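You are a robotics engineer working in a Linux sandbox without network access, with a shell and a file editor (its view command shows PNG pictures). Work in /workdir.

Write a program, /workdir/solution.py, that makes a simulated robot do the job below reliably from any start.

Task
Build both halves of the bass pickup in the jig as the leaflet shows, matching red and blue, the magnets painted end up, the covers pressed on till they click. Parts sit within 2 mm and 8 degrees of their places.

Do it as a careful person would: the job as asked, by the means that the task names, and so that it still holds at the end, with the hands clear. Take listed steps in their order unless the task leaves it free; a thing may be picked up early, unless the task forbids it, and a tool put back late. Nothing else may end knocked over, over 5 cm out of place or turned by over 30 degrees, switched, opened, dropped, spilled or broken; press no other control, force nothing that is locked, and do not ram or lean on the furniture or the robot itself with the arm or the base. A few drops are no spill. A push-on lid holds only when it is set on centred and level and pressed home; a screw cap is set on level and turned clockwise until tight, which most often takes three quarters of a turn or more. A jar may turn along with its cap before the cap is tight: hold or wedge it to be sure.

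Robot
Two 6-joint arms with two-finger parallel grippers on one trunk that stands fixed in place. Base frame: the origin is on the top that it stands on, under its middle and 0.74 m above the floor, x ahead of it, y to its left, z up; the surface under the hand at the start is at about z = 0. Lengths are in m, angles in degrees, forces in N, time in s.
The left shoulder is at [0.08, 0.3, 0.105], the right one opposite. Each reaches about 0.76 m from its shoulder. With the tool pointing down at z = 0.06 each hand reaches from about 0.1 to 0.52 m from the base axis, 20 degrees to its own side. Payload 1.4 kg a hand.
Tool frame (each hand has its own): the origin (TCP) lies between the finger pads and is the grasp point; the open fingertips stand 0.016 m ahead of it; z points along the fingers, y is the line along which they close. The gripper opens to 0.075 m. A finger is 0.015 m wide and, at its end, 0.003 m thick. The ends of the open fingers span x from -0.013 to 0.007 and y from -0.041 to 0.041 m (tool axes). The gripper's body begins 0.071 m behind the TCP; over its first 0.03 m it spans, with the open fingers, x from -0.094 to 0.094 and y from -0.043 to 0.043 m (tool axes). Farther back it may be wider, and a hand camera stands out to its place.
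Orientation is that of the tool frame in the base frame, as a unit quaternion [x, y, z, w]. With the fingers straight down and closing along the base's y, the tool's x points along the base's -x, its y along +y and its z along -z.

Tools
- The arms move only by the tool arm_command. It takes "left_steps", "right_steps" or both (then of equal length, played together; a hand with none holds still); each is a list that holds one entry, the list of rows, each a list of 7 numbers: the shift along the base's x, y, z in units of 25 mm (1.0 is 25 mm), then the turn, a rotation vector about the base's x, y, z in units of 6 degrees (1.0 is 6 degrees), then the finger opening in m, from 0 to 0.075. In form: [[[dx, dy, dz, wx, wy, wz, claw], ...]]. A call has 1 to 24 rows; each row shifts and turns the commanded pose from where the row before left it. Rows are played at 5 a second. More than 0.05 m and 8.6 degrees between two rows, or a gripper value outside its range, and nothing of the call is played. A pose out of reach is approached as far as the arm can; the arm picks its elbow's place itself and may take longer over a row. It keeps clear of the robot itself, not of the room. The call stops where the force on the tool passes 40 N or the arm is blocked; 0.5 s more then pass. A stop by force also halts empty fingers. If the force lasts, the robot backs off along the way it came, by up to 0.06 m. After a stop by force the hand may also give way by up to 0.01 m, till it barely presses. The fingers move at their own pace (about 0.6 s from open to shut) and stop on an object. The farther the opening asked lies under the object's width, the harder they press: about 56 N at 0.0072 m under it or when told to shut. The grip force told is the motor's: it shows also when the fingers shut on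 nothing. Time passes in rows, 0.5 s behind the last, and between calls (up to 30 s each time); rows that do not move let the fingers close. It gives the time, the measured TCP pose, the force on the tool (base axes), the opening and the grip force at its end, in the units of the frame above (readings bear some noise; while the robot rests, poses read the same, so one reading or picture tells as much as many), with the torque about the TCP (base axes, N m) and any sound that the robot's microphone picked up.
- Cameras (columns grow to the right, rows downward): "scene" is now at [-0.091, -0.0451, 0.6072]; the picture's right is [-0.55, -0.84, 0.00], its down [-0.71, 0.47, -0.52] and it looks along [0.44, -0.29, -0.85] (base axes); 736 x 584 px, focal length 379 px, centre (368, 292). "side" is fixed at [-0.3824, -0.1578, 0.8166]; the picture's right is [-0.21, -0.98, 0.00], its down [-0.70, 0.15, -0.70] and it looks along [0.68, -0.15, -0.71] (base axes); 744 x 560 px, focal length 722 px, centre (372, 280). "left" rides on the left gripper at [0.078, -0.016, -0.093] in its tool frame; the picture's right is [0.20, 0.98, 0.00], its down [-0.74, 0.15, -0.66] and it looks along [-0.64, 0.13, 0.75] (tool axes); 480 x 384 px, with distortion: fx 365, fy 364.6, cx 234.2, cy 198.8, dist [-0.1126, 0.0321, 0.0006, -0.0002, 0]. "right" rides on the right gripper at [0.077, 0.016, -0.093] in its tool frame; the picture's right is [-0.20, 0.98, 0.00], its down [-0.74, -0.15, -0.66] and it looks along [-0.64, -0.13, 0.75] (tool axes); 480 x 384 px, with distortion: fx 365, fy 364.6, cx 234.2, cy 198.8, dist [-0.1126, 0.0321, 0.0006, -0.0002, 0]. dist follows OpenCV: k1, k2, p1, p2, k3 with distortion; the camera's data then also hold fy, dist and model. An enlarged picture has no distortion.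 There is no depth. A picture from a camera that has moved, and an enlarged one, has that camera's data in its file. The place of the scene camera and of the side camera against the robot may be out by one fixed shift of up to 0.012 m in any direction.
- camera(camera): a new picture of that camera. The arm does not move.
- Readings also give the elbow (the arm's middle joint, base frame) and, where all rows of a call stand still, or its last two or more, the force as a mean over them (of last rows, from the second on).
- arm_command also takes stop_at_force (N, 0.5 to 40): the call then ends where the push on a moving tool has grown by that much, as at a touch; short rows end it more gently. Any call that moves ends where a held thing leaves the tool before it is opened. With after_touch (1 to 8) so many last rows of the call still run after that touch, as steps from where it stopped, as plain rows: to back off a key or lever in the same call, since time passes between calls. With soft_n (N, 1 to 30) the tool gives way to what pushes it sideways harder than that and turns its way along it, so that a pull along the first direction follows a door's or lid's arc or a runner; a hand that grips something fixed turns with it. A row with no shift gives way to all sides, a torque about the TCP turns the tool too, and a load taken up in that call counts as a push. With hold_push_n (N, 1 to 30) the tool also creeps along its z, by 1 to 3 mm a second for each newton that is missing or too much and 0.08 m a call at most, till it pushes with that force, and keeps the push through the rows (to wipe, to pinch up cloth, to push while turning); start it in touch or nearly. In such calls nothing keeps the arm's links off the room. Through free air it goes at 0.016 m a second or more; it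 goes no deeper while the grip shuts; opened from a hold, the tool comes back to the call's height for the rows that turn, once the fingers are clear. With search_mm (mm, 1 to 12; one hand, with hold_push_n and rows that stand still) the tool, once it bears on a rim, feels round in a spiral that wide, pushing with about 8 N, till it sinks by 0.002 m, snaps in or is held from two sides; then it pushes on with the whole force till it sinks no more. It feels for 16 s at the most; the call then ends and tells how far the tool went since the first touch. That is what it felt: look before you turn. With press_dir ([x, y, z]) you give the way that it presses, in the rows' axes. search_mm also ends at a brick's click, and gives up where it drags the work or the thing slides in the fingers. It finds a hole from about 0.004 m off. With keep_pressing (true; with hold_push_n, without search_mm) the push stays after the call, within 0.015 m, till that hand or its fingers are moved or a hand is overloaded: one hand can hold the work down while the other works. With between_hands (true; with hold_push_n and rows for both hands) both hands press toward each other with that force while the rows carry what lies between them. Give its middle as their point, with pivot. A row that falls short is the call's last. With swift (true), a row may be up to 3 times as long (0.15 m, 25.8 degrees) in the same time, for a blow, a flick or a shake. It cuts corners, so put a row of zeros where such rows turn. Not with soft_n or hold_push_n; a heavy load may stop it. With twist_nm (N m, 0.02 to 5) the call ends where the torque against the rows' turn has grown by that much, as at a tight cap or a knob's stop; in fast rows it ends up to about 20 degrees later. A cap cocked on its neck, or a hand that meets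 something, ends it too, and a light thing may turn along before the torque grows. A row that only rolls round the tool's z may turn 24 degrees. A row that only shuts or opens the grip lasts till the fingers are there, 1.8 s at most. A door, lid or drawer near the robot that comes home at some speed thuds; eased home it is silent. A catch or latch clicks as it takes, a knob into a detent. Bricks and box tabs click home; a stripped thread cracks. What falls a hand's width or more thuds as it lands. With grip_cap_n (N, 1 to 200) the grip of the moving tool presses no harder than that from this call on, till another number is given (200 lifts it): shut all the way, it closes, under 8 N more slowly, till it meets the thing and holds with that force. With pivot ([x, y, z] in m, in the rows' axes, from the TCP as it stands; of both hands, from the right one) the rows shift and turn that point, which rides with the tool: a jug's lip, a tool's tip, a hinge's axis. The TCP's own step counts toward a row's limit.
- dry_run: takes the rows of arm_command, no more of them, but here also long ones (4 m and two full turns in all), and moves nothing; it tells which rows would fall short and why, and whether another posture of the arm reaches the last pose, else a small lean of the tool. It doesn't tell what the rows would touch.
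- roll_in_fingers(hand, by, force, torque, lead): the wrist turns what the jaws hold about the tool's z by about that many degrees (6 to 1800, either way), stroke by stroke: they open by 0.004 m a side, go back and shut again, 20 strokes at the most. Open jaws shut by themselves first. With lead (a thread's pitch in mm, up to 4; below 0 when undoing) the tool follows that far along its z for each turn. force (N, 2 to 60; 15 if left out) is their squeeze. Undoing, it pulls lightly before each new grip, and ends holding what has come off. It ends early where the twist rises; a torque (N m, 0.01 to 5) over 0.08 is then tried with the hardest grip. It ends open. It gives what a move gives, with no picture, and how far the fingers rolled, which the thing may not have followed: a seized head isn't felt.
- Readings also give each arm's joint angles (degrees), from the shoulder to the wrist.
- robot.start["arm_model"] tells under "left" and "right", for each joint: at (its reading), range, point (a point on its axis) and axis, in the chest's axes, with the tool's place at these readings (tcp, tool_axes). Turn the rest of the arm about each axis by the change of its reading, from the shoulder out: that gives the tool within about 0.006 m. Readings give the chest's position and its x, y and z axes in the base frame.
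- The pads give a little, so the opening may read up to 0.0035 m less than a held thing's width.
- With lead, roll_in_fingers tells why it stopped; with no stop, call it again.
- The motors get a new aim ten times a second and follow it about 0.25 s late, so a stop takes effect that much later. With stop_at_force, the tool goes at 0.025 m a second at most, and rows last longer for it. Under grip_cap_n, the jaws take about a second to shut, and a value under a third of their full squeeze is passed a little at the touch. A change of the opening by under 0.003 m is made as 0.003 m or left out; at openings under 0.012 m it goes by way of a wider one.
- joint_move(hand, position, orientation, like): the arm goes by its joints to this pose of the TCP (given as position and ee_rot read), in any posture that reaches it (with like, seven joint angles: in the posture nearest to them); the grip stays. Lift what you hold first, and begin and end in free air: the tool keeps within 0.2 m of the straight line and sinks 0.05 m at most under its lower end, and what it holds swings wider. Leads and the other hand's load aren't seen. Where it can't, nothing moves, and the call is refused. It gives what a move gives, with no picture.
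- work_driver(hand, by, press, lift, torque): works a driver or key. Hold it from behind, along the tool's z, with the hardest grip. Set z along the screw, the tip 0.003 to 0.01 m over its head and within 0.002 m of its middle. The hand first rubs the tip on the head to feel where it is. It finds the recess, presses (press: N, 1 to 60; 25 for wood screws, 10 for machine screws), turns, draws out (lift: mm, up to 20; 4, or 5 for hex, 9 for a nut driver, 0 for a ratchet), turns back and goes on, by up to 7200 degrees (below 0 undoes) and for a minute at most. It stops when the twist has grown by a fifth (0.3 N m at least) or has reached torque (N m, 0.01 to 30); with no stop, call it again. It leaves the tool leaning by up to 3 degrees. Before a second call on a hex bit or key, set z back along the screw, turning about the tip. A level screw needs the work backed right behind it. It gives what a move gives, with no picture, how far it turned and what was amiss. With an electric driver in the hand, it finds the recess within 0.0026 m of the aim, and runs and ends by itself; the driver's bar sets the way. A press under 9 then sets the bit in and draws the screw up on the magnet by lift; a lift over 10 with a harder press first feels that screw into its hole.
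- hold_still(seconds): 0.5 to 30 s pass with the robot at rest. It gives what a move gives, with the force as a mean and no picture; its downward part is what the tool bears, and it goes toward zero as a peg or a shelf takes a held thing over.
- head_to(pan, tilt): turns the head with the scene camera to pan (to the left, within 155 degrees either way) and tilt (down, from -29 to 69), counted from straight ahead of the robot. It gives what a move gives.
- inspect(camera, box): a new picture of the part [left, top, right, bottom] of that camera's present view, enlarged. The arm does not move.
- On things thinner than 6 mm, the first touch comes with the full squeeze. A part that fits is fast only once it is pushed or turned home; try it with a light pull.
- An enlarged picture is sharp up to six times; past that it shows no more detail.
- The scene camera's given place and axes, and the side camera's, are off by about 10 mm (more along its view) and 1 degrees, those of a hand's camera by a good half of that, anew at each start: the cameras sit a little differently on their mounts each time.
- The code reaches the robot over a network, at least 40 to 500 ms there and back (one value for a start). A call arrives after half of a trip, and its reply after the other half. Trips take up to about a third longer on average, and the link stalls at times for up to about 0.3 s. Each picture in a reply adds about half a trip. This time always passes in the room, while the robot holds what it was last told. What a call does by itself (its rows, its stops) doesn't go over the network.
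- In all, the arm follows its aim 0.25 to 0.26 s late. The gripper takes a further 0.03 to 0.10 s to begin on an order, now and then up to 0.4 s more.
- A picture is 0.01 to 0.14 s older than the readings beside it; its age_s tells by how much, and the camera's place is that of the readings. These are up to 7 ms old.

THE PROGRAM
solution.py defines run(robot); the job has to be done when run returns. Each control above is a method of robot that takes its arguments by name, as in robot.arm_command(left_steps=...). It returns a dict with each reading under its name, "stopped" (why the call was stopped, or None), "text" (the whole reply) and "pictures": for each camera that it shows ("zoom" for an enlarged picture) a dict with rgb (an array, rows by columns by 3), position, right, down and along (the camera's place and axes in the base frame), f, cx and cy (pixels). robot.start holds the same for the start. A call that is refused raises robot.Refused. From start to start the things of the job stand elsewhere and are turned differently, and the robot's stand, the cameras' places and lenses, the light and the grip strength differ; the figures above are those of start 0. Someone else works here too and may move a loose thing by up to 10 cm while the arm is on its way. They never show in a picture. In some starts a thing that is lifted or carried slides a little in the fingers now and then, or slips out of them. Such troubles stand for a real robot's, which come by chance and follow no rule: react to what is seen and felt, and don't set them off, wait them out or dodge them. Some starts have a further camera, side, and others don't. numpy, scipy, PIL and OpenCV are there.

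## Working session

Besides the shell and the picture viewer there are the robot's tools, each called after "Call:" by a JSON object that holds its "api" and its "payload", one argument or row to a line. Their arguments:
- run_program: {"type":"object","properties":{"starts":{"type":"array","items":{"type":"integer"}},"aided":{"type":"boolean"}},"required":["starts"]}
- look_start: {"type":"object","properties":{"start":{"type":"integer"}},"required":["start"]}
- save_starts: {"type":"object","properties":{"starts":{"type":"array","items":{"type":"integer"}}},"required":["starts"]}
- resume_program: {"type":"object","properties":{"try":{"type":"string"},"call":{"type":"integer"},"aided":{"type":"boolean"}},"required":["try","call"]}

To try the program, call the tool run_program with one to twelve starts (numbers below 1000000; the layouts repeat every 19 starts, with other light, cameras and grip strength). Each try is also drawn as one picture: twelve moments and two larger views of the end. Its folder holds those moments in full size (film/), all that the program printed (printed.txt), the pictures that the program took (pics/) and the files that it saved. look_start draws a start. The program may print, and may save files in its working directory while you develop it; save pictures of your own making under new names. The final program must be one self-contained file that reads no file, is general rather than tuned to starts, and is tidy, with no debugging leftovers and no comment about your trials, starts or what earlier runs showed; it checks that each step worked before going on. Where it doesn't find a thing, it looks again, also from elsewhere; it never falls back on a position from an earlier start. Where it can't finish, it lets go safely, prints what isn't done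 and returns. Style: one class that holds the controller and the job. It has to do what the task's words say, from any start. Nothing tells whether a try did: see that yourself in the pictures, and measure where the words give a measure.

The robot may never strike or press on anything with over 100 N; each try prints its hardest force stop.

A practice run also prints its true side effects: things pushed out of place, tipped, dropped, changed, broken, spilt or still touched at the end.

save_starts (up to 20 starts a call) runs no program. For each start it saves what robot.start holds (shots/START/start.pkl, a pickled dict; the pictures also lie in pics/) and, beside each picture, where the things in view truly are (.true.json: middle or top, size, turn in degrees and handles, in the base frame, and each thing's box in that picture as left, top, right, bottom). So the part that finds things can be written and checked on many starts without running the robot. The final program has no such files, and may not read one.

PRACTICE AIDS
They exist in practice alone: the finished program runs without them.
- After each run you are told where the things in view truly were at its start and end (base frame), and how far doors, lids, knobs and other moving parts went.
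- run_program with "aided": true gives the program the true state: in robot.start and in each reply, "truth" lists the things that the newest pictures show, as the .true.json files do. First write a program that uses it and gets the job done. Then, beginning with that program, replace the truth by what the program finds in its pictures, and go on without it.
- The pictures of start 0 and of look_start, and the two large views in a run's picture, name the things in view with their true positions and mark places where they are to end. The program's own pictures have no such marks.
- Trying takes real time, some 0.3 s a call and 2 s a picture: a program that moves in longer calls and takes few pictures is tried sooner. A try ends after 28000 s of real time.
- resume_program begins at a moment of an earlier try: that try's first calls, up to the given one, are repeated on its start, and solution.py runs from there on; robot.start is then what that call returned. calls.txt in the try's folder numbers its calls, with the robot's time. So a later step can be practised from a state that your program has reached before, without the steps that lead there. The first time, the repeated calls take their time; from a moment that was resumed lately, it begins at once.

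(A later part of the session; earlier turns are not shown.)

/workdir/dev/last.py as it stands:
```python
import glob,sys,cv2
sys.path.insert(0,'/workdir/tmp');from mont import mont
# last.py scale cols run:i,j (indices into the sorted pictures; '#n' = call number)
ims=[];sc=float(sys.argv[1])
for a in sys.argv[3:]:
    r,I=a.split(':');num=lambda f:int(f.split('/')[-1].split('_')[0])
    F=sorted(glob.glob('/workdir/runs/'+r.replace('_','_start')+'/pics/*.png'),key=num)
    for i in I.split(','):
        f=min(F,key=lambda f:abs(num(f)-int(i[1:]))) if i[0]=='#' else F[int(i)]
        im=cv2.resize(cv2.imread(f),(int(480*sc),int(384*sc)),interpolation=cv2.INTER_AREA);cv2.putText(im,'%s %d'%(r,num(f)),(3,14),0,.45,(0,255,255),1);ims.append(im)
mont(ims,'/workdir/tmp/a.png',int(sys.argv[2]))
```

View /workdir/tmp/b.png

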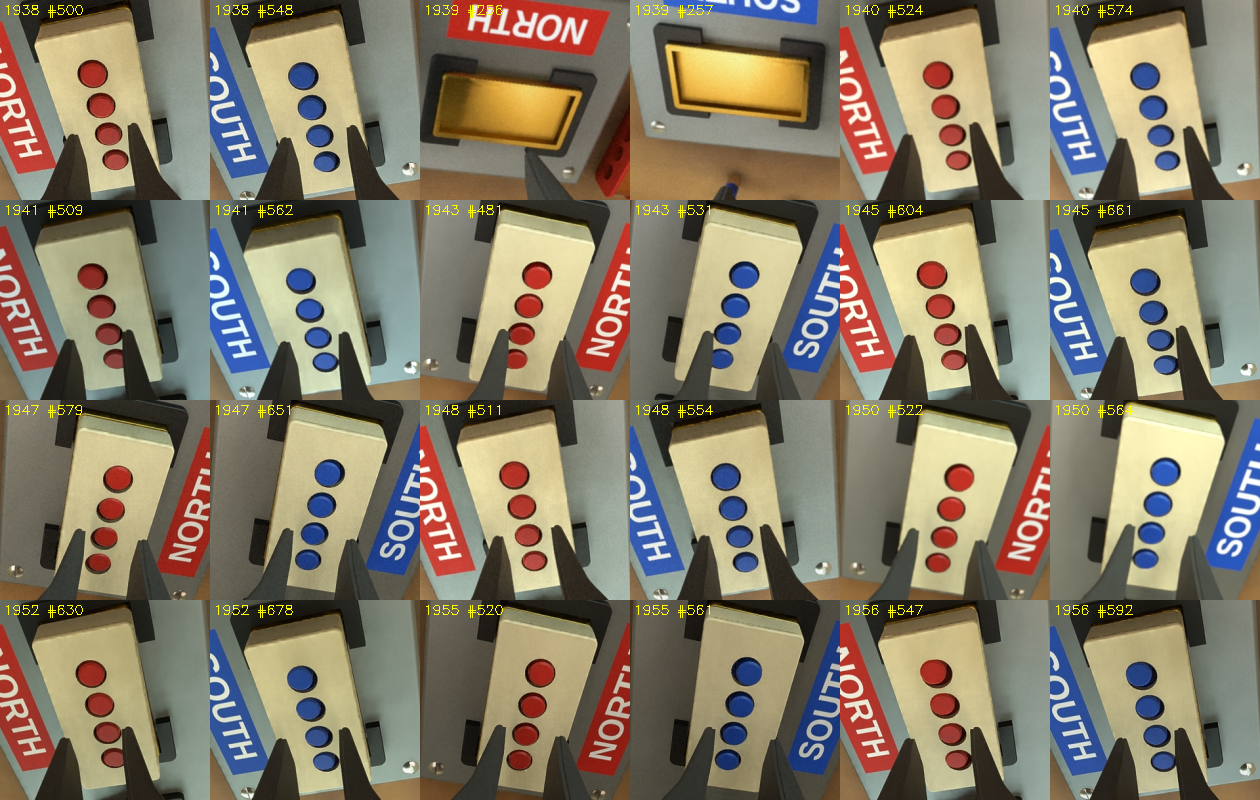

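```bash
cd /workdir && python3 dev/last.py 0.8 3 '045_1939:#126,#140,#141,#146,#147,#255'; diff <(cat src_flip/[a-z]_*.py | grep -o "def [a-z_]*" | sort) <(grep -o "def [a-z_]*" solution.py | sort) | grep "<" | tr '\n' ' '; cat src/f_grasp.py | sed -n 1,57p
```

```text
< def block_edges < def tipped_edges < def turned_over < def upturned_cover_edges 

# ---------------------------------------------------------------- ways to take a part

TILTS = (0, 10, -10, 18, -20, 27, -30, 35, 41, 44, 47, 50)
TIP_HEIGHTS = {"plate": 2.5, "coil": 7.0, "magnet": 11.0, "cover": 4.0,
               "fallen magnet": 0.5}                                         # of the fingertips over the underside
ENTRY_DEPTHS = {"plate": BRACKET_HEIGHT, "coil": 5.0, "magnet": 14.0, "cover": 9.0}
SEATED = {"plate": 1.5, "coil": 1.8, "magnet": 10.8, "cover": 5.5}           # how high over its seat it may be let go
GRIP = 30.0
CARRY_HEIGHT = 52.0
RELAY_COST = 60.0
SQUEEZE = 3.0               # how far the fingers may seem to overlap a neighbour where there is no other way


def make_grasps(tips, tilt, width, use, cost):
    """Grasps that end with the fingertips there, the hand leaning about them toward its camera's side.

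    They come with a wide or a narrow opening and, for cramped places, off-centre or askew, which the pads set right.
    """
    tool, slack = pose(ry=-tilt * DEG) @ pose(1, 0, FINGERTIP) @ DOWN, min(75 - width, 30) / 2 - 3
    ways, cost = [(22, pose(), 0), (12, pose(), 5)], cost + 0.6 * abs(tilt) + 3 * max(0, tilt - 41)
    ways += [(30, pose(y=side * slack), 120) for side in (1, -1) if width > 20]
    ways += [(30, pose(rz=side * 20 * DEG), 140) for side in (1, -1) if 20 < width < 40]
    return [SimpleNamespace(tool=tips @ offset @ tool, hold=inv(tips @ tool), width=width,
                            opening=min(width + play, 75), use=use, cost=cost + extra) for play, offset, extra in ways]


def grasps(thing):
    """The ways to take a thing: the tool's pose against it, its pose in the shut hand, width, opening, use and cost.

    A grasp serves to insert the thing, to stand it up, or only to move it to a better place.
    """
    half_length, half_width, _ = SIZES[thing.kind]
    if thing.kind == "magnet":
        for turn, (tilt, shift) in product(range(0, 360, 15), [*product(TILTS, [0]), *product((0, 10), (3.2, -3.2))]):
            yield from make_grasps(pose(rz=turn * DEG) @ pose(shift, 0, TIP_HEIGHTS["magnet"]), tilt, 2 * half_width,
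                                   "insert" if -10 <= tilt <= 18 else "move", 10 * abs(shift))
        return
    fallen, lowest = thing.kind == "fallen magnet", corners_of(thing)[:, 2].min()
    for turn, tilt in product((0, 90, 180, 270), TILTS + (-38,) * fallen):
        lengthwise = turn % 180 == 90
        across, along = ((0,), (0, 4.5, -3)) if fallen else ((0, -6, 6, -18, 18, -24), (0, -7))
        for shift in along if lengthwise else across:
            tips = pose(2.5 * (fallen and not lengthwise), rz=turn * DEG) @ pose(
                shift, 0, TIP_HEIGHTS[thing.kind] + 6 * np.sin(abs(tilt) * DEG))
            use, cost = "move", abs(shift) + 15 * lengthwise + RELAY_COST * fallen
            if fallen and (turn, tilt) in ((0, -38), (180, 41)) and lowest < JIG_TOP + 8:
                use, cost = "stand up", -25
            elif -10 <= tilt <= 18 and abs(shift) < 8 and not lengthwise and not fallen:
                use = "insert"
            for grasp in make_grasps(tips, tilt, 2 * (half_length if lengthwise else half_width), use, cost):
                hand = apply(thing.pose @ grasp.tool, np.vstack([*finger_bodies(grasp.opening), GRIPPER_BODY]))
                if lean(thing.pose) < DEG or hand[:, 2].min() > lowest - 2:
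                    yield grasp
```

View /workdir/tmp/a.png

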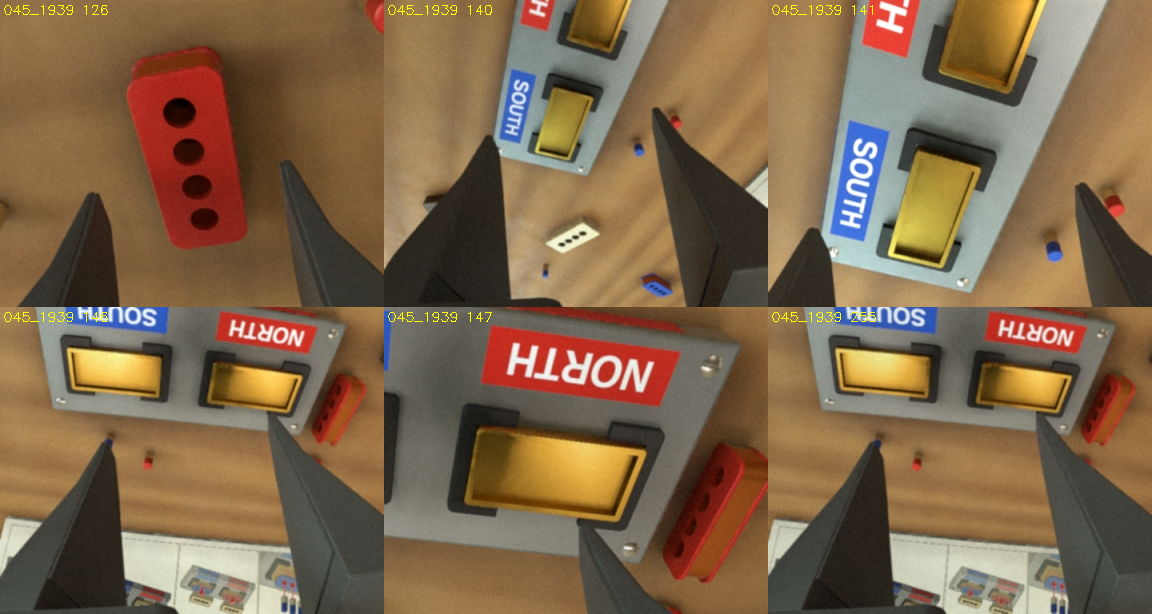

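```bash
cd /workdir && sed -n 17,219p src/n_look.py
```

```text
        return make_view(whole)

    def look(self, arm, point=None, span=None):
        """The hand camera's view; given a point, enlarged to that span round it."""
        camera, lens = self.tool(arm) @ arm.mount, arm.lens
        if point is None:
            picture = self.robot.camera(camera=arm.name)["pictures"][arm.name]
        else:
            seen = apply(inv(camera), point)
            half = lens.size / 2 * min(1, span * lens.focal[0] / max(seen[2], 1) / lens.size[0])
            middle = np.clip(project(lens, seen), half, lens.size - half)
            area = np.r_[middle - half, middle + half].round().astype(int).tolist()
            picture = self.robot.inspect(camera=arm.name, box=area)["pictures"]["zoom"]
        view = make_view(picture)
        view.pose = camera
        return view

    def look_at(self, arm, thing, margin):
        return self.look(arm, corners_of(thing).mean(axis=0), 2.5 * (max(SIZES[thing.kind][0], 9) + margin))

    def fingers(self, arm):
        squeeze = 2.0 if arm.opening == 0 else 0.0
        return [planes(apply(self.tool(arm), corners)) for corners in finger_bodies(arm.gap + squeeze)]

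    def fixed_views(self):
        """Views from the head and the side, each set right by where it shows the jig."""
        pan, tilt = self.robot.start["head pan, tilt"]
        for arm in self.arms:
            self.park(arm)
        for camera, turn in (("scene", 0), ("side", 0), ("scene", -50), ("scene", 50)):
            if camera not in self.robot.start["pictures"]:
                continue
            self.robot.head_to(pan=float(pan + turn), tilt=68.0 if turn else float(tilt))
            view = self.overview(camera)
            seen = spot_jig(view, self.built)
            if seen is not None:
                self.jig = levelled(seen, 0) if self.jig is None else self.jig
                self.corrections[camera] = inv(view.pose) @ self.jig @ inv(seen) @ view.pose
            if camera in self.corrections:
                view.pose = view.pose @ self.corrections[camera]
                leaflet = spot_leaflet(view) if self.leaflet is None or (camera, turn) == ("scene", 0) else None
                self.leaflet = self.leaflet if leaflet is None else leaflet
                yield view, []

    def take_stand(self, arm, tool):
        """Takes the open hand to a pose for a look, if there is ample room. Returns whether it did."""
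        posture, arm.opening = posture_for(arm, tool), 75.0
        return (posture is not None and clearance(balls_at(arm, posture, 75), self.obstacles(arm)) > 15
                and self.travel(arm, tool))

    def jig_stands(self, arm):
        """Takes the hand over the jig, turned to one side after another, and yields at each."""
        outward = self.jig[:2, 3] - arm.points[0, :2]
        short = max(0, norm(outward) - 350)
        for turn in (-40, 40, -20, 20, 0):
            tool = (pose(*self.jig[:2, 3], 115, rz=np.arctan2(outward[1], outward[0]))
                    @ pose(-short, ry=-short / 1200) @ pose(rz=turn * DEG / (1 + short / 60)) @ DOWN)
            if self.take_stand(arm, tool):
                yield

    def jig_views(self):
        """Views from the builder's hand of the jig's surroundings and of its halves."""
        arm = self.builder
        self.engage(arm)
        for _ in islice(self.jig_stands(arm), 2):
            for middle in (None, *(apply(self.jig, (x, -10, 28)) for x, _ in NESTS.values())):
                yield self.look(arm, middle, 125), self.fingers(arm)

    def hand_views(self):
        """Views from both hands as they sweep over the table round the jig."""
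        for arm in self.arms:
            for radius, way in ((170, 1), (340, -1)):
                for bearing in np.radians(np.arange(-140, 141, 28)) * way:
                    tool = pose(*arm.points[0, :2], 130, rz=bearing) @ pose(radius, ry=-radius / 4000) @ DOWN
                    if norm(tool[:2, 3] - self.jig[:2, 3]) < 480:
                        self.engage(arm)
                        if self.take_stand(arm, tool):
                            yield self.look(arm), self.fingers(arm)

    def fixed_things(self):
        """The jig, its labels and the parts in it."""
        labels = [make_thing("label", colour, pose(x, LABEL_ROW, JIG_TOP)) for colour, (x, _) in NESTS.items()]
        return [make_thing(thing.kind, thing.colour, self.jig @ thing.pose)
                for thing in (make_thing("jig", None, np.eye(4)), *labels, *self.built)]

    def note(self, view, blockers, lost=None):
        """Adds the loose things in a view to those that are known, and corrects those that it shows from near."""
        if self.leaflet is not None:
            blockers = blockers + [planes(apply(self.leaflet, LEAFLET_ZONE))]
        unmatched = list(self.loose)
        for thing in spot_things(view, blockers + self.trunk, self.loose, self.fixed_things(), lost):
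            place = thing.pose[:3, 3]
            gaps = [norm(other.pose[:3, 3] - place) if sort_of(other) == sort_of(thing) else np.inf
                    for other in unmatched]
            thing.trust -= 0.5 * sum(norm(mirage - place) < 20 for mirage in self.mirages)
            if min(gaps, default=np.inf) > 20:
                self.loose.append(thing)
                self.tabletop.append(place[:2])
                continue
            known = unmatched.pop(np.argmin(gaps))
            known.trust = max(known.trust, thing.trust)
            if norm(place - view.pose[:3, 3]) < 270 and (thing.kind == known.kind or sort_of(thing) == lost):
                known.kind, known.pose = thing.kind, turned_like(thing.kind, thing.pose, known.pose)

    def forget(self, thing):
        self.loose = [other for other in self.loose if other is not thing]

    def give_up_on(self, thing, reason):
        self.forget(thing)
        self.mirages.append(thing.pose[:3, 3])
        raise Setback(f"the {thing.kind} {reason}")

    def stock(self, sort):
        return [thing for thing in self.loose if sort in (None, sort_of(thing))]

    def lacks(self, sort):
        """Whether a part of this sort is neither built in nor clearly seen."""
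        return sum(sort_of(thing) == sort and thing.trust > 1.3 for thing in self.loose + self.built) < SORTS[sort][1]

    def search(self, sort=None):
        """Looks round, from one place after another, until a thing of that sort (else of any) shows clearly."""
        def clear_ones():
            return sum(thing.trust > 1 for thing in self.stock(sort))

        if sort is not None:            # a part that has dropped on the jig is in the way, so it is sought first
            before = clear_ones()
            for view, blockers in self.jig_views():
                self.note(view, blockers, sort)
            if clear_ones() > before:
                return
        for views in (self.fixed_views, self.hand_views):
            for view, blockers in views():
                self.note(view, blockers, sort)
                if clear_ones():
                    return
            if self.jig is None:
                raise Setback("the jig is nowhere to be seen")
        if not self.stock(sort):
            raise Failure("the part is nowhere to be seen")

    def find_mount(self, arm):
        """Measures where the camera sits on the hand from how it sees the fingers."""
        view = self.look(arm)
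        fit = max((fit_around(view, lambda eye: finger_edges(eye, arm.gap),
                              pose(*view.pose[:3, 2] * depth) @ self.tool(arm),
                              [6, 6, 6, 0.4, 0.4, 0.4], (5, 3, 2, 1, 1)) for depth in (0, -9, 9, -18, 18)),
                  key=lambda fit: fit.merit)
        if fit.share > arm.mount_share:
            arm.mount, arm.mount_share = inv(fit.pose) @ view.pose, fit.share

    def sight_jig(self, arm):
        """Finds the jig in the hand's view, and corrects the arm's model by it."""
        view, blockers = self.look(arm), self.fingers(arm) + [body_of(part, self.jig) for part in self.built]
        steps = (0,) if arm.sightings else (0, -30, 30)
        fit = max((fit_around(view, jig_edges, self.jig @ pose(x, y), [20, 20, 10, 4, 4, 6],
                              (10, 6, 4, 3, 2, 1, 1), blockers)
                   for x in steps for y in steps), key=lambda fit: fit.merit)
        if fit.share > (0.7 if arm is self.builder else 0.53):
            arm.sightings.append((arm.angles - arm.offset, inv(view.pose) @ fit.pose))
            fit_arm(arm, self.jig)

    def calibrate(self, arm):
        """Shows the jig to the hand's camera from two sides."""
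        ready, arm.sightings = tool_pose(arm, READY)[:3, 3] - arm.shift, []
        for _ in self.jig_stands(arm):
            if arm.mount_share < 0.8:
                self.find_mount(arm)
            self.sight_jig(arm)
            if len(arm.sightings) == 2:
                break
        if arm is self.builder:         # the robot's own frame lies where the readings place it
            self.trunk = trunk_bodies((tool_pose(arm, READY + arm.offset)[:3, 3] - ready) * (1, 1, 0), self.arms)

    def relocate(self, arm, thing, doubt):
        """Measures a loose thing that lies within the doubt of where it is noted."""
        view, fixed = self.look_at(arm, thing, 10 + 2 * doubt), self.fixed_things()
        blockers = self.fingers(arm) + [grown(body_of(fixed[0]), -1)]
        fit = fit_loose(view, thing, doubt, blockers, self.loose + fixed, sort_of(thing) in self.dropped)
        if "magnet" in thing.kind and thing.pose[2, 3] > JIG_TOP - 5 and fit.share < 0.8:
            strays = [stray for stray in spot_strays(view, thing.colour, self.fingers(arm), fixed)
                      if norm((stray.pose - thing.pose)[:3, 3]) < 15]
            fit = max(strays, key=lambda stray: stray.share, default=fit)
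        if fit.share < 0.55:
            self.give_up_on(thing, "is not where it was")
        thing.kind, thing.pose = fit.kind, turned_like(fit.kind, fit.pose, thing.pose)

    def measure_hold(self, arm, view=None):
        """Measures how the load sits in the fingers, in which it may have slid. Returns whether it was made out."""
        load, fits = arm.load, []
        load.pose = self.tool(arm) @ arm.hold
        doubts, view = (1, 5) if view else (3, 6), view or self.look_at(arm, load, 8)
        for doubt, tip in zip(doubts, (1.5, 6)):
            if not fits or fits[0].share < 0.6:
                fits.append(fit_thing(view, load, (doubt, doubt, tip, 1), doubt, self.fingers(arm)))
        fit = fits[-1] if fits[-1].merit > 1.3 * fits[0].merit else fits[0]
        if fit.share < 0.35:
            return False
        if "magnet" in load.kind:       # too small for its size to tell its distance
            sight = fit.pose[:3, 3] - view.pose[:3, 3]
            fit.pose[:3, 3] += sight * (norm(load.pose[:3, 3] - view.pose[:3, 3]) / norm(sight) - 1)
        load.pose, arm.hold = fit.pose, inv(self.tool(arm)) @ fit.pose
        return True
```

```bash
cd /workdir && ls -ld --time-style=+%H:%M src_0* src_flip | awk '{print $6,$7}' | tr '\n' ' '; echo; cat src/c_models.py | sed -n 1,75p; grep -n "^def " src/c_models.py | tr '\n' ' ' | cut -c1-900; grep -A14 "^def edges_of" src/c_models.py; sed -n 64,90p src/f_grasp.py; sed -n 54,86p src/o_plan.py
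```

```text
03:19 src_017 05:53 src_018 08:16 src_023 09:53 src_028 13:18 src_035 15:59 src_037 17:03 src_040 19:05 src_041 21:11 src_045 13:16 src_flip 


# ---------------------------------------------------------------- the things and the hand

SIZES = {"plate": (31, 15, 8), "coil": (28, 12, 14), "magnet": (4, 4, 19), "fallen magnet": (9.5, 4, 8),
         "cover": (31, 15, 12), "holder": (70, 18, 12), "label": (32, 9, 0.2),
         "jig": (100, 45, 18)}                              # half length, half width, height
PART_COUNTS = {"plate": 2, "coil": 2, "magnet": 8, "cover": 2}
JIG_TOP = SIZES["jig"][2]
NESTS = {"red": (-48, 6.1), "blue": (48, 6.1)}              # beside the label of that colour
LABEL_ROW = -31
HOLES = (-17.25, -5.75, 5.75, 17.25)
PAINT = {"red": REDDER, "blue": BLUER}
PAINT_FOOT = 10.5                                           # a magnet is bare below this height
PAINT_MIDDLES = {"magnet": (0, 0, 14.7), "fallen magnet": (5.2, 0, 4)}
FALLEN = pose(-9.5, 0, 4, ry=np.pi / 2)                     # a magnet's own frame when it lies, painted end toward x
BRACKET_HEIGHT = 3.8
PLATE_FLOOR = 3.0
LEAFLET = np.array([(-210, 0, 0), (210, 0, 0), (210, 135, 265), (-210, 135, 265), (-210, 193, 0), (210, 193, 0)])
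LEAFLET_ZONE = np.vstack([LEAFLET, LEAFLET + (0, 0, 28)]) * (1.07, 1, 1)       # with a margin, except at its foot
GRIPPER_BODY = box(94, 43, -101, -71)
FINGERTIP = 16.0
FINGER = np.array([(-65, -90, 10, 28), (-45, -58, 10, 19), (-8, -24, 8, 5.5),
                   (FINGERTIP, -5, 7, 3)])                  # sections: z, back, front, thickness


def jig_edges(eye, colour=None):
    a, b, wall, end = 31.4, 15.45, 5.6, 17
    c, d = a + wall, b + wall
    sides = (((end, -d), (c - 3, -d), 8), ((c, 3 - d), (c, d - 3), 16), ((c - 3, d), (end, d), 8),
             ((end, d), (end, b), 2), ((end, b), (a, b), 6), ((a, b), (a, -b), 14),
             ((a, -b), (end, -b), 6), ((end, -b), (end, -d), 2))
    bracket = np.vstack([line_edge((*p, 0), (*q, 0), count, DARK) for p, q, count in sides])
    brackets = np.vstack([moved(bracket, pose(*nest, JIG_TOP + BRACKET_HEIGHT, rz=turn))
                          for nest in NESTS.values() for turn in (0, np.pi)])
    labels = [moved(rectangle_edge(31.95, 9, JIG_TOP, PAINT[name], spacing=3), pose(x, LABEL_ROW))
              for name, (x, _) in NESTS.items()]
    rim = rectangle_edge(99.2, 44.5, JIG_TOP, BLUER, spacing=6)
    return np.vstack([silhouette(brackets, JIG_TOP, eye), *labels, rim[facing(rim, eye) < -0.1]])


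def plate_edges(eye, colour=None):
    rim, lip = rectangle_edge(30.7, 14.75, 7.9, ANY, 2), rectangle_edge(28.5, 12.45, 8, ANY, 1, reach=1.3)
    return np.vstack([rim, moved(rim, pose(z=-7.8))[facing(rim, eye) > 0.15], lip,
                      moved(lip, pose(z=PLATE_FLOOR - 8))[facing(lip, eye) < -0.3]])


def coil_edges(eye, colour):
    flange = rectangle_edge(27.85, 11.85, 11.8, -DARK if colour == "red" else BLUER, 5, reach=1.2)
    return np.vstack([silhouette(rectangle_edge(27.85, 11.85, 13.85, PAINT[colour], 5), 0.15, eye),
                      flange[facing(flange, eye) > 0.3], *(circle_edge(x, 4.2, 14, DARK) for x in HOLES)])


def cover_edges(eye, colour=None):
    brow = rectangle_edge(30.93, 14.93, 11.7, ANY, 2, reach=1.6)
    return np.vstack([silhouette(rectangle_edge(30.93, 14.93, 11.7, ANY, 2), 0.07, eye), brow[facing(brow, eye) > 0.25],
                      *(circle_edge(x, 4.72, 12, DARK) for x in HOLES)])


def magnet_edges(eye, colour, foot=1.6, bare_reach=0.5):
    """The painted end's outline, and the bare end, which is faint where it stands and mirrors the table."""
    def near(edges):
        return edges[facing(edges, eye) > 0]

    paint, toward = PAINT.get(colour, ANY), pose(rz=np.arctan2(eye[1], eye[0]))
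    slope = (eye[2] - 19) / max(norm(eye[:2]), 1)
    flanks = [line_edge(*[(0, 4 * side, z) for z in heights[::side]], 6, ANY, reach) for side in (1, -1)
              for heights, reach in (((PAINT_FOOT, 18.4), np.inf), ((2, PAINT_FOOT), bare_reach))]
    top = circle_edge(0, 4, 19 - 0.6 * min(abs(slope), 1), paint * np.sign(slope), 32)
    edges = [moved(np.vstack(flanks), toward), top[facing(top, eye) * slope < 0],
             near(circle_edge(0, 4, PAINT_FOOT, paint, 32)), near(circle_edge(0, 4, foot, ANY, reach=bare_reach))]
    if slope > 0.3:
        edges += [near(circle_edge(0, radius, z, ANY, reach=0.35)) for radius, z in ((3.4, 19), (4, 18.4))]
    return np.vstack(edges)

27:def jig_edges(eye, colour=None): 42:def plate_edges(eye, colour=None): 48:def coil_edges(eye, colour): 54:def cover_edges(eye, colour=None): 60:def magnet_edges(eye, colour, foot=1.6, bare_reach=0.5): 77:def fallen_magnet_edges(eye, colour): 81:def holder_edges(eye, colour=None): 86:def leaflet_edges(eye, colour=None): 94:def make_thing(kind, colour, frame, trust=2.0): 98:def sort_of(thing): 103:def edges_of(thing): 107:def corners_of(thing): 112:def body_of(thing, frame=np.eye(4)): 116:def bracket_bodies(jig=np.eye(4)): 121:def finger_edges(eye, gap): 134:def finger_bodies(gap): 141:def hand_balls(gap, camera): 152:def part_balls(kind): 
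def edges_of(thing):
    return lambda eye: EDGES[thing.kind](eye, thing.colour)


def corners_of(thing):
    half_length, half_width, height = SIZES[thing.kind]
    return apply(thing.pose, box(half_length, half_width, 0, height))


def body_of(thing, frame=np.eye(4)):
    return planes(apply(frame, corners_of(thing)))


def bracket_bodies(jig=np.eye(4)):
    return [planes(apply(jig @ pose(x + side, y, JIG_TOP), box(10, 21, 0, BRACKET_HEIGHT)))
def under_camera(arm, tool):
    """The gap between the hand's camera and the table."""
    return apply(tool @ arm.mount, (0, 0, -9))[2] - 22


def eased(arm):
    """The slight lean that the load is given when it is set down, where the hand would else lean onto the table."""
    hand = inv(arm.hold) @ DOWN
    axis, limit = np.cross(hand[:3, 2], (0, 0, 1)), (46 if hand[2, 0] > 0 else 42) * DEG
    for angle in max(0, lean(hand) - limit) + np.radians(range(6)):
        ease = pose(0, 0, 0, *axis / max(norm(axis), 0.1) * angle)
        if under_camera(arm, ease @ inv(arm.hold)) > 7:
            break
    return ease


def seat_pose(seat, jig):
    """Where a part belongs, given the jig's pose."""
    return jig @ (seat.offset if seat.base is None else seat.base.pose @ seat.offset)


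def turned_like(kind, frame, other):
    """Of the poses that are the same for this kind of part, the one that is turned most like the other."""
    turn = heading(inv(frame) @ other) * (kind != "fallen magnet")
    return frame @ pose(rz=turn if kind == "magnet" else turn - wrap(turn, np.pi))
            cost, order, checked, plan = heapq.heappop(queue)
            if checked:
                yield plan
                continue
            tool, room = thing.pose @ plan.tool, self.room_for(plan, thing, obstacles[plan.arm.name])
            if room > -SQUEEZE:
                if plan.direct and self.approach(seat, plan.hold, tall) is None:
                    plan.direct, cost = False, cost + RELAY_COST
                cost += 80 * sum(apart(tool, failed) < 45 for failed in self.shunned)
                heapq.heappush(queue, (cost + 100 / np.clip(room, 1, 15) + 100 * max(0, 1 - room), order, True, plan))

    def free_spots(self, arm, seat):
        """Poses in which the arm can set its load down so that the builder can take it well, the nearest first."""
        load, ease, obstacles, makeshifts = arm.load, eased(arm), self.obstacles(arm), []
        table = planes(np.vstack([self.tabletop, (0, 0), *(other.points[0, :2] for other in self.arms)]))
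        places = np.mgrid[0:600:20, -700:700:20, 5:6].reshape(3, -1).T
        room = np.min([outside(body, places) for body in obstacles], axis=0) - SIZES[load.kind][0]
        reach = norm(places[:, :2] - self.builder.points[0, :2], axis=1)
        cost = (norm(places - self.tool(arm)[:3, 3], axis=1) / 10 + np.abs(reach - 300) / 5 - np.minimum(room, 45)
                + 3 * np.maximum(outside(table, places[:, :2]) + 25, 0))
        usable = (room > 15) & (reach > 170) & (reach < 430) & (outside(table, places[:, :2]) < 0)
        for x, y, _ in places[usable][np.argsort(cost[usable])][:100]:
            bearing = np.arctan2(y - arm.points[0, 1], x - arm.points[0, 0])
            for turn in np.radians([0, 30, -30, 60, -60, 90, -90, 105, -105]):
                goal = pose(x, y, rz=bearing + turn - heading(inv(arm.hold) @ DOWN))
                if self.room_for_load(arm, goal @ ease) > 5:
                    plan = next(self.plans(make_thing(load.kind, load.colour, goal), seat, [self.builder]), None)
                    if plan and (plan.direct or plan.use == "stand up" or seat is None):
                        yield goal @ ease
                    elif plan:
                        makeshifts.append(goal @ ease)
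        yield from makeshifts
```

```bash
cd /workdir && grep -n "^def " src/e_spot.py | tr '\n' ' '; echo; awk '/^def (fit_thing|fit_loose|spot_things|guesses_for|guesses|blobs|candidates|looks_right|spot_strays)\(/{p=1} /^def /&&!/^def (fit_thing|fit_loose|spot_things|guesses_for|guesses|blobs|candidates|looks_right)\(/{p=0} p' src/e_spot.py; sed -n 1,16p src/e_spot.py
```

```text
14:def colour_map(view): 45:def patches(chart, shade, half_length, half_width, height): 65:def spot_jig(view, parts): 78:def spot_leaflet(view): 95:def fit_thing(view, thing, spread, doubt, blockers, rounds=2): 117:def hole_is_empty(view, mouth, blockers): 130:def is_uncovered(view, coil): 136:def rests_on(point, support, margin=3): 140:def stood(eye, point, height, supports, kind, margin=3): 154:def paint_near(view, point, colour): 162:def tumbles(view, thing, supports, dropped): 182:def likeness(view, magnet, colour, shifts): 201:def metal_on(view, coil, blockers): 211:def outline_guesses(view, ground, blockers): 226:def metal_guesses(view, metal): 233:def fit_stray(view, ground, blockers): 246:def spot_strays(view, colour, blockers, things): 263:def fit_loose(view, thing, doubt, blockers, supports, dropped, sure=True): 287:def spot_things(view, blockers, known, fixed, lost): 
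def fit_thing(view, thing, spread, doubt, blockers, rounds=2):
    """Fits a thing that lies within the doubt of its pose. spread: across, up (mm), lean and turn (degrees).

    Rims have parallel edges that a fit can mix up, so it is begun anew beside, before and behind its result.
    """
    across, up, tip, turn = spread
    roll, turn = 0.05 if thing.kind == "fallen magnet" else tip, 0.05 if thing.kind == "magnet" else turn
    spread, model = [across, across, up, roll, tip, turn], edges_of(thing)
    reaches = [doubt] + [reach for reach in (3, 2, 1.2, 0.7, 0.4, 0.3) if reach < doubt]
    best = fit_around(view, model, thing.pose, spread, reaches, blockers)
    sight = best.pose[:3, 3] - view.pose[:3, 3]
    shifts = [(0, 0), (-1.5, 0), (1.5, 0), (-3, 0), (3, 0), (0, -1.8), (0, 1.8)]
    for _ in range(rounds if best.share > 0.3 else 0):
        guesses = [pose(*sight * scale) @ best.pose @ pose(*shift) for shift in shifts for scale in (0, -0.025, 0.025)]
        rival = max((fit_edges(view, model, guess, spread, (1.0, 0.6, 0.3), blockers, thing.pose) for guess in guesses),
                    key=lambda fit: fit.merit)
        if rival.merit < 1.04 * best.merit:
            break
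        best = rival
    return best


def fit_loose(view, thing, doubt, blockers, supports, dropped, sure=True):
    """Fits a loose thing as it is noted and, if that fits poorly, as it may have tumbled. The fit tells the kind.

    Only a thing that has been dropped or is sure to be there is worth that. An outstretched hand may also be
    some millimetres higher or lower than it reads.
    """
    kind, spread = thing.kind, (2 * doubt, 2, 1.5, 8)
    fit = fit_thing(view, thing, spread, doubt, blockers)
    if lean(view.pose @ DOWN) > 70 * DEG:
        guesses = [make_thing(kind, thing.colour, raised(thing.pose, rise)) for rise in (-7, -3.5, 3.5, 7)]
        fit = max(fit, *(fit_thing(view, guess, spread, doubt, blockers) for guess in guesses),
                  key=lambda fit: fit.merit)
    if fit.share < 0.75 and (sure or (dropped and fit.in_sight > 0.4)):
        rivals = [(fit_thing(view, rival, spread, 3, blockers, rounds=0), rival, spread)
                  for rival, spread in tumbles(view, make_thing(kind, thing.colour, fit.pose), supports, dropped)]
        for rough, rival, spread in sorted(rivals, key=lambda entry: entry[0].share - 0.1 * lean(entry[1].pose))[-1:]:
            rival.pose = rough.pose
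            fine = fit_thing(view, rival, spread, 1, blockers)
            if fine.share > max(0.65, fit.share + 0.12):
                fit, kind = fine, rival.kind
    fit.kind, fit.pose = kind, fit.pose if lean(fit.pose) > (8 if "magnet" in kind else 4) * DEG else levelled(fit.pose)
    return fit


def spot_things(view, blockers, known, fixed, lost):
    """The loose things in a view. They may rest on known or fixed things, and a lost sort may have tumbled."""
    strays = spot_strays(view, lost[1], blockers, fixed) if lost and lost[0] == "magnet" else ()
    chart, things = colour_map(view), [make_thing(fit.kind, lost[1], fit.pose, fit.share + 0.8) for fit in strays]
    for (kind, colour), (shade, count) in SORTS.items():
        if list(map(sort_of, fixed)).count((kind, colour)) == count:
            continue
        height, small, dropped = SIZES[kind][2], kind == "magnet", (kind, colour) == lost
        for guess, score in patches(chart, shade, *SIZES[kind]):
            supports = [other for other in (*things, *known, *fixed) if small or other.kind == "jig"]
            top = stood(chart.eye, apply(guess, (0, 0, height)), height, supports, kind)[None]
            taken = [body_of(other) for other in things if not small or other.colour == colour]
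            taken += [body_of(other) for other in fixed
                      if (other.colour == colour if colour else kind in (other.kind, "holder"))]
            taken += [body_of(other) for other in known
                      if (kind, other.kind) == ("plate", "cover") and other.trust > 1.4]
            if hidden(top, blockers, chart.eye)[0] or hidden(at_height(chart.eye, top, 0), taken, chart.eye, 2)[0]:
                continue
            guess[:3, 3] = top[0] - (0, 0, height)
            fit = fit_loose(view, make_thing(kind, colour, guess), 2.5 if small else 4,
                            blockers, supports, dropped, False)
            if fit.share > max(0.55, 1.15 - score) and fit.in_sight > 0.4:
                if fit.kind == kind and abs(fit.pose[2, 3] - guess[2, 3]) < 4 and lean(fit.pose) < DEG:
                    fit.pose[2, 3] = guess[2, 3]
                things.append(make_thing(fit.kind, colour, fit.pose, fit.share + score))
    return things


# ---------------------------------------------------------------- spotting things by their colour

CELL = 2.0
MAP_HEIGHT = 12.0
METAL_AREA = 8              # square millimetres of bare metal that tell of a magnet lying on a coil
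SORTS = {("holder", None): ("brown", 2), ("cover", None): ("cream", 2), ("coil", "red"): ("red", 1),
         ("coil", "blue"): ("blue", 1), ("plate", None): ("brass", 2), ("magnet", "red"): ("red", 4),
         ("magnet", "blue"): ("blue", 4)}       # kind and colour: shade and count
FLOORS = {"jig": JIG_TOP, "holder": 12.0, "plate": PLATE_FLOOR, "coil": 14.0, "cover": 12.0}


def colour_map(view):
    """The view as a map from above, its cells sorted by how their colour differs from the table's wood."""
    eye = view.pose[:3, 3]
```

```bash
cd /workdir && sed -n 45,63p src/e_spot.py; sed -n 140,181p src/e_spot.py; sed -n 77,102p src/c_models.py; sed -n 152,160p src/c_models.py; grep -A9 "^def rectangle_edge\|^def silhouette\|^def facing\|^def line_edge" src/b_edges.py | grep -v "^--\|^$"; grep -n "fallen\|FALLEN" src/[n-p]_*.py src/e_spot.py | cut -c1-60; grep -A14 "def tipped_edges\|def block_edges" src_flip/c_models.py | head -36; grep -h "side\b\|upside\|tipped\|turned_over" src_flip/[n-p]_*.py | head
```

```text
def patches(chart, shade, half_length, half_width, height):
    """Pose on the table and clearness of each patch of this shade and size."""
    reach = int((np.hypot(half_length, half_width) + 14) / CELL)
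    y, x = np.mgrid[-reach:reach + 1, -reach:reach + 1] * CELL
    turns, scores = np.arange(0, np.pi, np.pi / 18 if half_length > half_width else np.pi), []
    for turn in turns:
        beyond = np.maximum(np.abs(x * np.cos(turn) + y * np.sin(turn)) - half_length,
                            np.abs(y * np.cos(turn) - x * np.sin(turn)) - half_width)
        inside, around = beyond < 0, (beyond > 2) & (beyond < 9)
        scores.append(cv2.filter2D(chart.masks[shade], -1, inside / inside.sum() - 1.5 * around / around.sum()))
    best = cv2.blur(np.max(scores, axis=0), (3, 3)) * (cv2.blur(chart.masks["wood"], (70, 70)) > 0.1)
    result = []
    while best.max() > 0.3 and len(result) < 40:
        row, column = np.unravel_index(best.argmax(), best.shape)
        turn = turns[np.argmax([score[row, column] for score in scores])]
        result.append((pose(*at_height(chart.eye, chart.points[row, column], height)[:2], rz=turn), best.max()))
        cv2.circle(best, (int(column), int(row)), int((half_length + 6) / CELL), 0, -1)
    return result

def stood(eye, point, height, supports, kind, margin=3):
    """Where the point truly lies that is seen there and is that high over the underside of a thing of this kind.

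    The thing is on a support if it would stand there by the margin from its edge, or would else be inside it.
    """
    floors = [0.0]
    for support in (support for support in supports if support.kind in FLOORS):
        floor = support.pose[2, 3] + FLOORS[support.kind] - 6 * ((kind, support.kind) == ("magnet", "holder"))
        if (rests_on(at_height(eye, point, floor + height), support, margin)
                or rests_on(at_height(eye, point, support.pose[2, 3] + height), support)):
            floors.append(floor)
    return at_height(eye, point, max(floors) + height)


def paint_near(view, point, colour):
    """The middle of the dab of that paint which is seen near the point."""
    points = apply(inv(view.pose), point) + np.mgrid[-24:25, -24:25, :1].T[0]
    paint = np.log(sample(view.rgb, project(view, points)) + 20) @ PAINT[colour]
    dab = (cv2.GaussianBlur(paint, (0, 0), 3) - cv2.GaussianBlur(paint, (0, 0), 7))[10:-10, 10:-10]
    return apply(view.pose, points[10:-10, 10:-10][np.unravel_index(dab.argmax(), dab.shape)])


def tumbles(view, thing, supports, dropped):
    """The other ways in which a thing that is seen there may lie, each with the spread for its fit."""
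    eye, part = view.pose[:3, 3], sort_of(thing)[0]
    if part == "magnet":
        paint = paint_near(view, apply(thing.pose, PAINT_MIDDLES[thing.kind]), thing.colour)
        propped = dropped and any(support.kind in FLOORS and rests_on(paint, support, -30) for support in supports)
        lies = [*product(range(0, 360, 30), (0, 50) if propped else (0,))] + [(0, 90)] * dropped
        for kind, middle in PAINT_MIDDLES.items():
            places = {tuple(stood(eye, paint, middle[2], supports, kind, margin)) for margin in (-6, 3, 20)}
            for place, (turn, dip) in product(sorted(places), np.radians([(0, 0)] if kind == "magnet" else lies)):
                frame = pose(*place, rz=turn) @ pose(ry=dip) @ inv(pose(*middle))
                yield make_thing(kind, thing.colour, frame), (4, 2, 1 + 8 * np.sin(2 * dip), 20)
    elif part != "holder":
        top = SIZES[part][2]
        for rise, tip in product((4, 12), [(0, 0), (0, 0.25), (0, -0.25), *product((0.4, -0.4), (0, 0.2, -0.2))]):
            place = at_height(eye, apply(thing.pose, (0, 0, top)), thing.pose[2, 3] + top + rise)
            frame = pose(*place, rz=heading(thing.pose)) @ pose(0, 0, 0, *tip) @ pose(z=-top)
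            yield make_thing(part, thing.colour, frame), (8, 8, 12, 10)


def fallen_magnet_edges(eye, colour):
    return moved(magnet_edges(apply(inv(FALLEN), eye), colour, 0.7, np.inf), FALLEN)


def holder_edges(eye, colour=None):
    return np.vstack([silhouette(rectangle_edge(70, 18, 12, ANY, 2, spacing=5), 0, eye),
                      *(circle_edge(x, 5, 12, DARK, 12) for x in (-51, -17, 17, 51))])


def leaflet_edges(eye, colour=None):
    return np.vstack([line_edge(LEAFLET[i], LEAFLET[(i + 1) % 4], 30, -DARK) for i in range(4)])


EDGES = {"plate": plate_edges, "coil": coil_edges, "cover": cover_edges, "magnet": magnet_edges,
         "fallen magnet": fallen_magnet_edges, "holder": holder_edges}


def make_thing(kind, colour, frame, trust=2.0):
    return SimpleNamespace(kind=kind, colour=colour, pose=frame, trust=trust, tries=0)


def sort_of(thing):
    """What part a thing is, however it lies."""
    return thing.kind.split()[-1], thing.colour


def part_balls(kind):
    """Points round a part's underside, as balls without a radius."""
    half_length, half_width, _ = SIZES[kind]
    return np.array([(x, y, 0, 0) for x in np.linspace(-half_length, half_length, 7)
                     for y in (-half_width, half_width)])
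def line_edge(start, end, count, colour=ANY, reach=np.inf):
    start, end = np.array(start, float), np.array(end, float)
    points = np.linspace(start, end, count + 2)[1:-1]
    return np.c_[points, np.tile(np.r_[(end - start) / norm(end - start), colour, reach], (count, 1))]
def circle_edge(x, radius, z, colour, count=24, reach=np.inf):
    angle = (np.arange(count) + 0.5) * 2 * np.pi / count
    c, s = np.cos(angle), np.sin(angle)
    return np.c_[x + radius * c, radius * s, np.full(count, z), -s, c, np.tile([0, *colour, reach], (count, 1))]
def rectangle_edge(a, b, z, colour, corner=0.0, spacing=2.0, reach=np.inf):
    """The straight sides of a rectangle with half sizes a, b and rounded corners."""
    c, d = a - corner, b - corner
    sides = (((-c, -b), (c, -b), c), ((a, -d), (a, d), d), ((c, b), (-c, b), c), ((-a, d), (-a, -d), d))
    return np.vstack([line_edge((*p, z), (*q, z), int(2 * half / spacing), colour, reach) for p, q, half in sides])
def moved(edges, frame):
    return np.c_[apply(frame, edges[:, :3]), edges[:, 3:6] @ frame[:3, :3].T, edges[:, 6:]]
def facing(edges, eye):
    """Cosine between the line of sight and the upright wall under each sample of a level edge."""
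    sight = eye - edges[:, :3]
    return (sight[:, 0] * edges[:, 4] - sight[:, 1] * edges[:, 3]) / norm(sight, axis=1)
def silhouette(top_edges, foot, eye):
    """The outline of an upright prism: its foot where the wall faces the eye, else its top."""
    result = top_edges.copy()
    result[facing(top_edges, eye) > 0, 2] = foot
    return result
def find_edges(view, edges, reach):
    """Seeks each sample (camera frame) across its edge: pixel found, normal, and the contrast there."""
    pixels = project(view, edges[:, :3])
src/p_job.py:47:        self.settle(arm, raised(thing.pose @
src/p_job.py:48:        if thing.kind == "fallen magnet":   
src/p_job.py:61:            thing.kind, arm.hold = "magnet",
src/e_spot.py:101:    roll, turn = 0.05 if thing.kind == "fa
src/e_spot.py:215:    for kind, turns, dips in (("magnet", [
src/e_spot.py:230:        yield make_thing("fallen magnet", 
def block_edges(eye, a, b, height):
    top = rectangle_edge(a, b, height, ANY, 1)
    return np.vstack([silhouette(top, 0.2, eye), top[facing(top, eye) > 0.15]])


def upturned_cover_edges(eye, colour=None):
    holes = np.vstack([circle_edge(x, 4.74, 2.2, DARK) for x in HOLES])
    unhidden = (np.abs(at_height(eye, holes[:, :3], 12))[:, :2] < (28.5, 12.5)).all(axis=1)
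    return np.vstack([block_edges(eye, 31, 15, 12), rectangle_edge(28.7, 12.7, 12, ANY, 1, reach=1.3), holes[unhidden]])


def tipped_edges(eye, a, b, height):
    """A block that stands on a long side, with the upright edges of the face that is seen."""
    ends = [line_edge(*[(x, np.copysign(b, eye[1]), z) for z in (2, height - 2)], 12) for x in (-a, a)]
    return np.vstack([block_edges(eye, a - 1, b, height), *ends])


def magnet_edges(eye, colour, foot=1.6, bare_reach=0.5):
    """The painted end's outline, and the bare end, which is faint where it stands and mirrors the table."""
    def near(edges):
        return edges[facing(edges, eye) > 0]

    paint, toward = PAINT.get(colour, ANY), pose(rz=np.arctan2(eye[1], eye[0]))
    slope = (eye[2] - 19) / max(norm(eye[:2]), 1)
    flanks = [line_edge(*[(0, 4 * side, z) for z in heights[::side]], 6, ANY, reach) for side in (1, -1)
              for heights, reach in (((PAINT_FOOT, 18.4), np.inf), ((2, PAINT_FOOT), bare_reach))]
        """Views from the head and the side, each set right by where it shows the jig."""
        for camera, turn in (("scene", 0), ("side", 0), ("scene", -50), ("scene", 50)):
        """Takes the hand over the jig, turned to one side after another, and yields at each."""
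        room = np.min([outside(body, places) for body in obstacles], axis=0) - SIZES[load.kind][0]
                + 3 * np.maximum(outside(table, places[:, :2]) + 25, 0))
        usable = (room > 15) & (reach > 170) & (reach < 430) & (outside(table, places[:, :2]) < 0)
            thing.kind, arm.hold = turned_over(thing.kind, arm.hold)
        for side in SIDE_STEPS:
                if not self.trim(arm, arm.hold, raised(goal, depth) @ pose(*side), (np.inf, 0.35, 0.35, 0.35)):
            if miss()[2] < depth - 1 or norm(miss()[:2] - side) < 1.2:
```

```bash
cd /workdir; cmp solution.py tmp/solution_045.py && echo "solution.py is the file of run 045"; cat src/[a-z]_*.py | cmp - solution.py && echo "src matches"
```

```text
solution.py is the file of run 045
src matches
```

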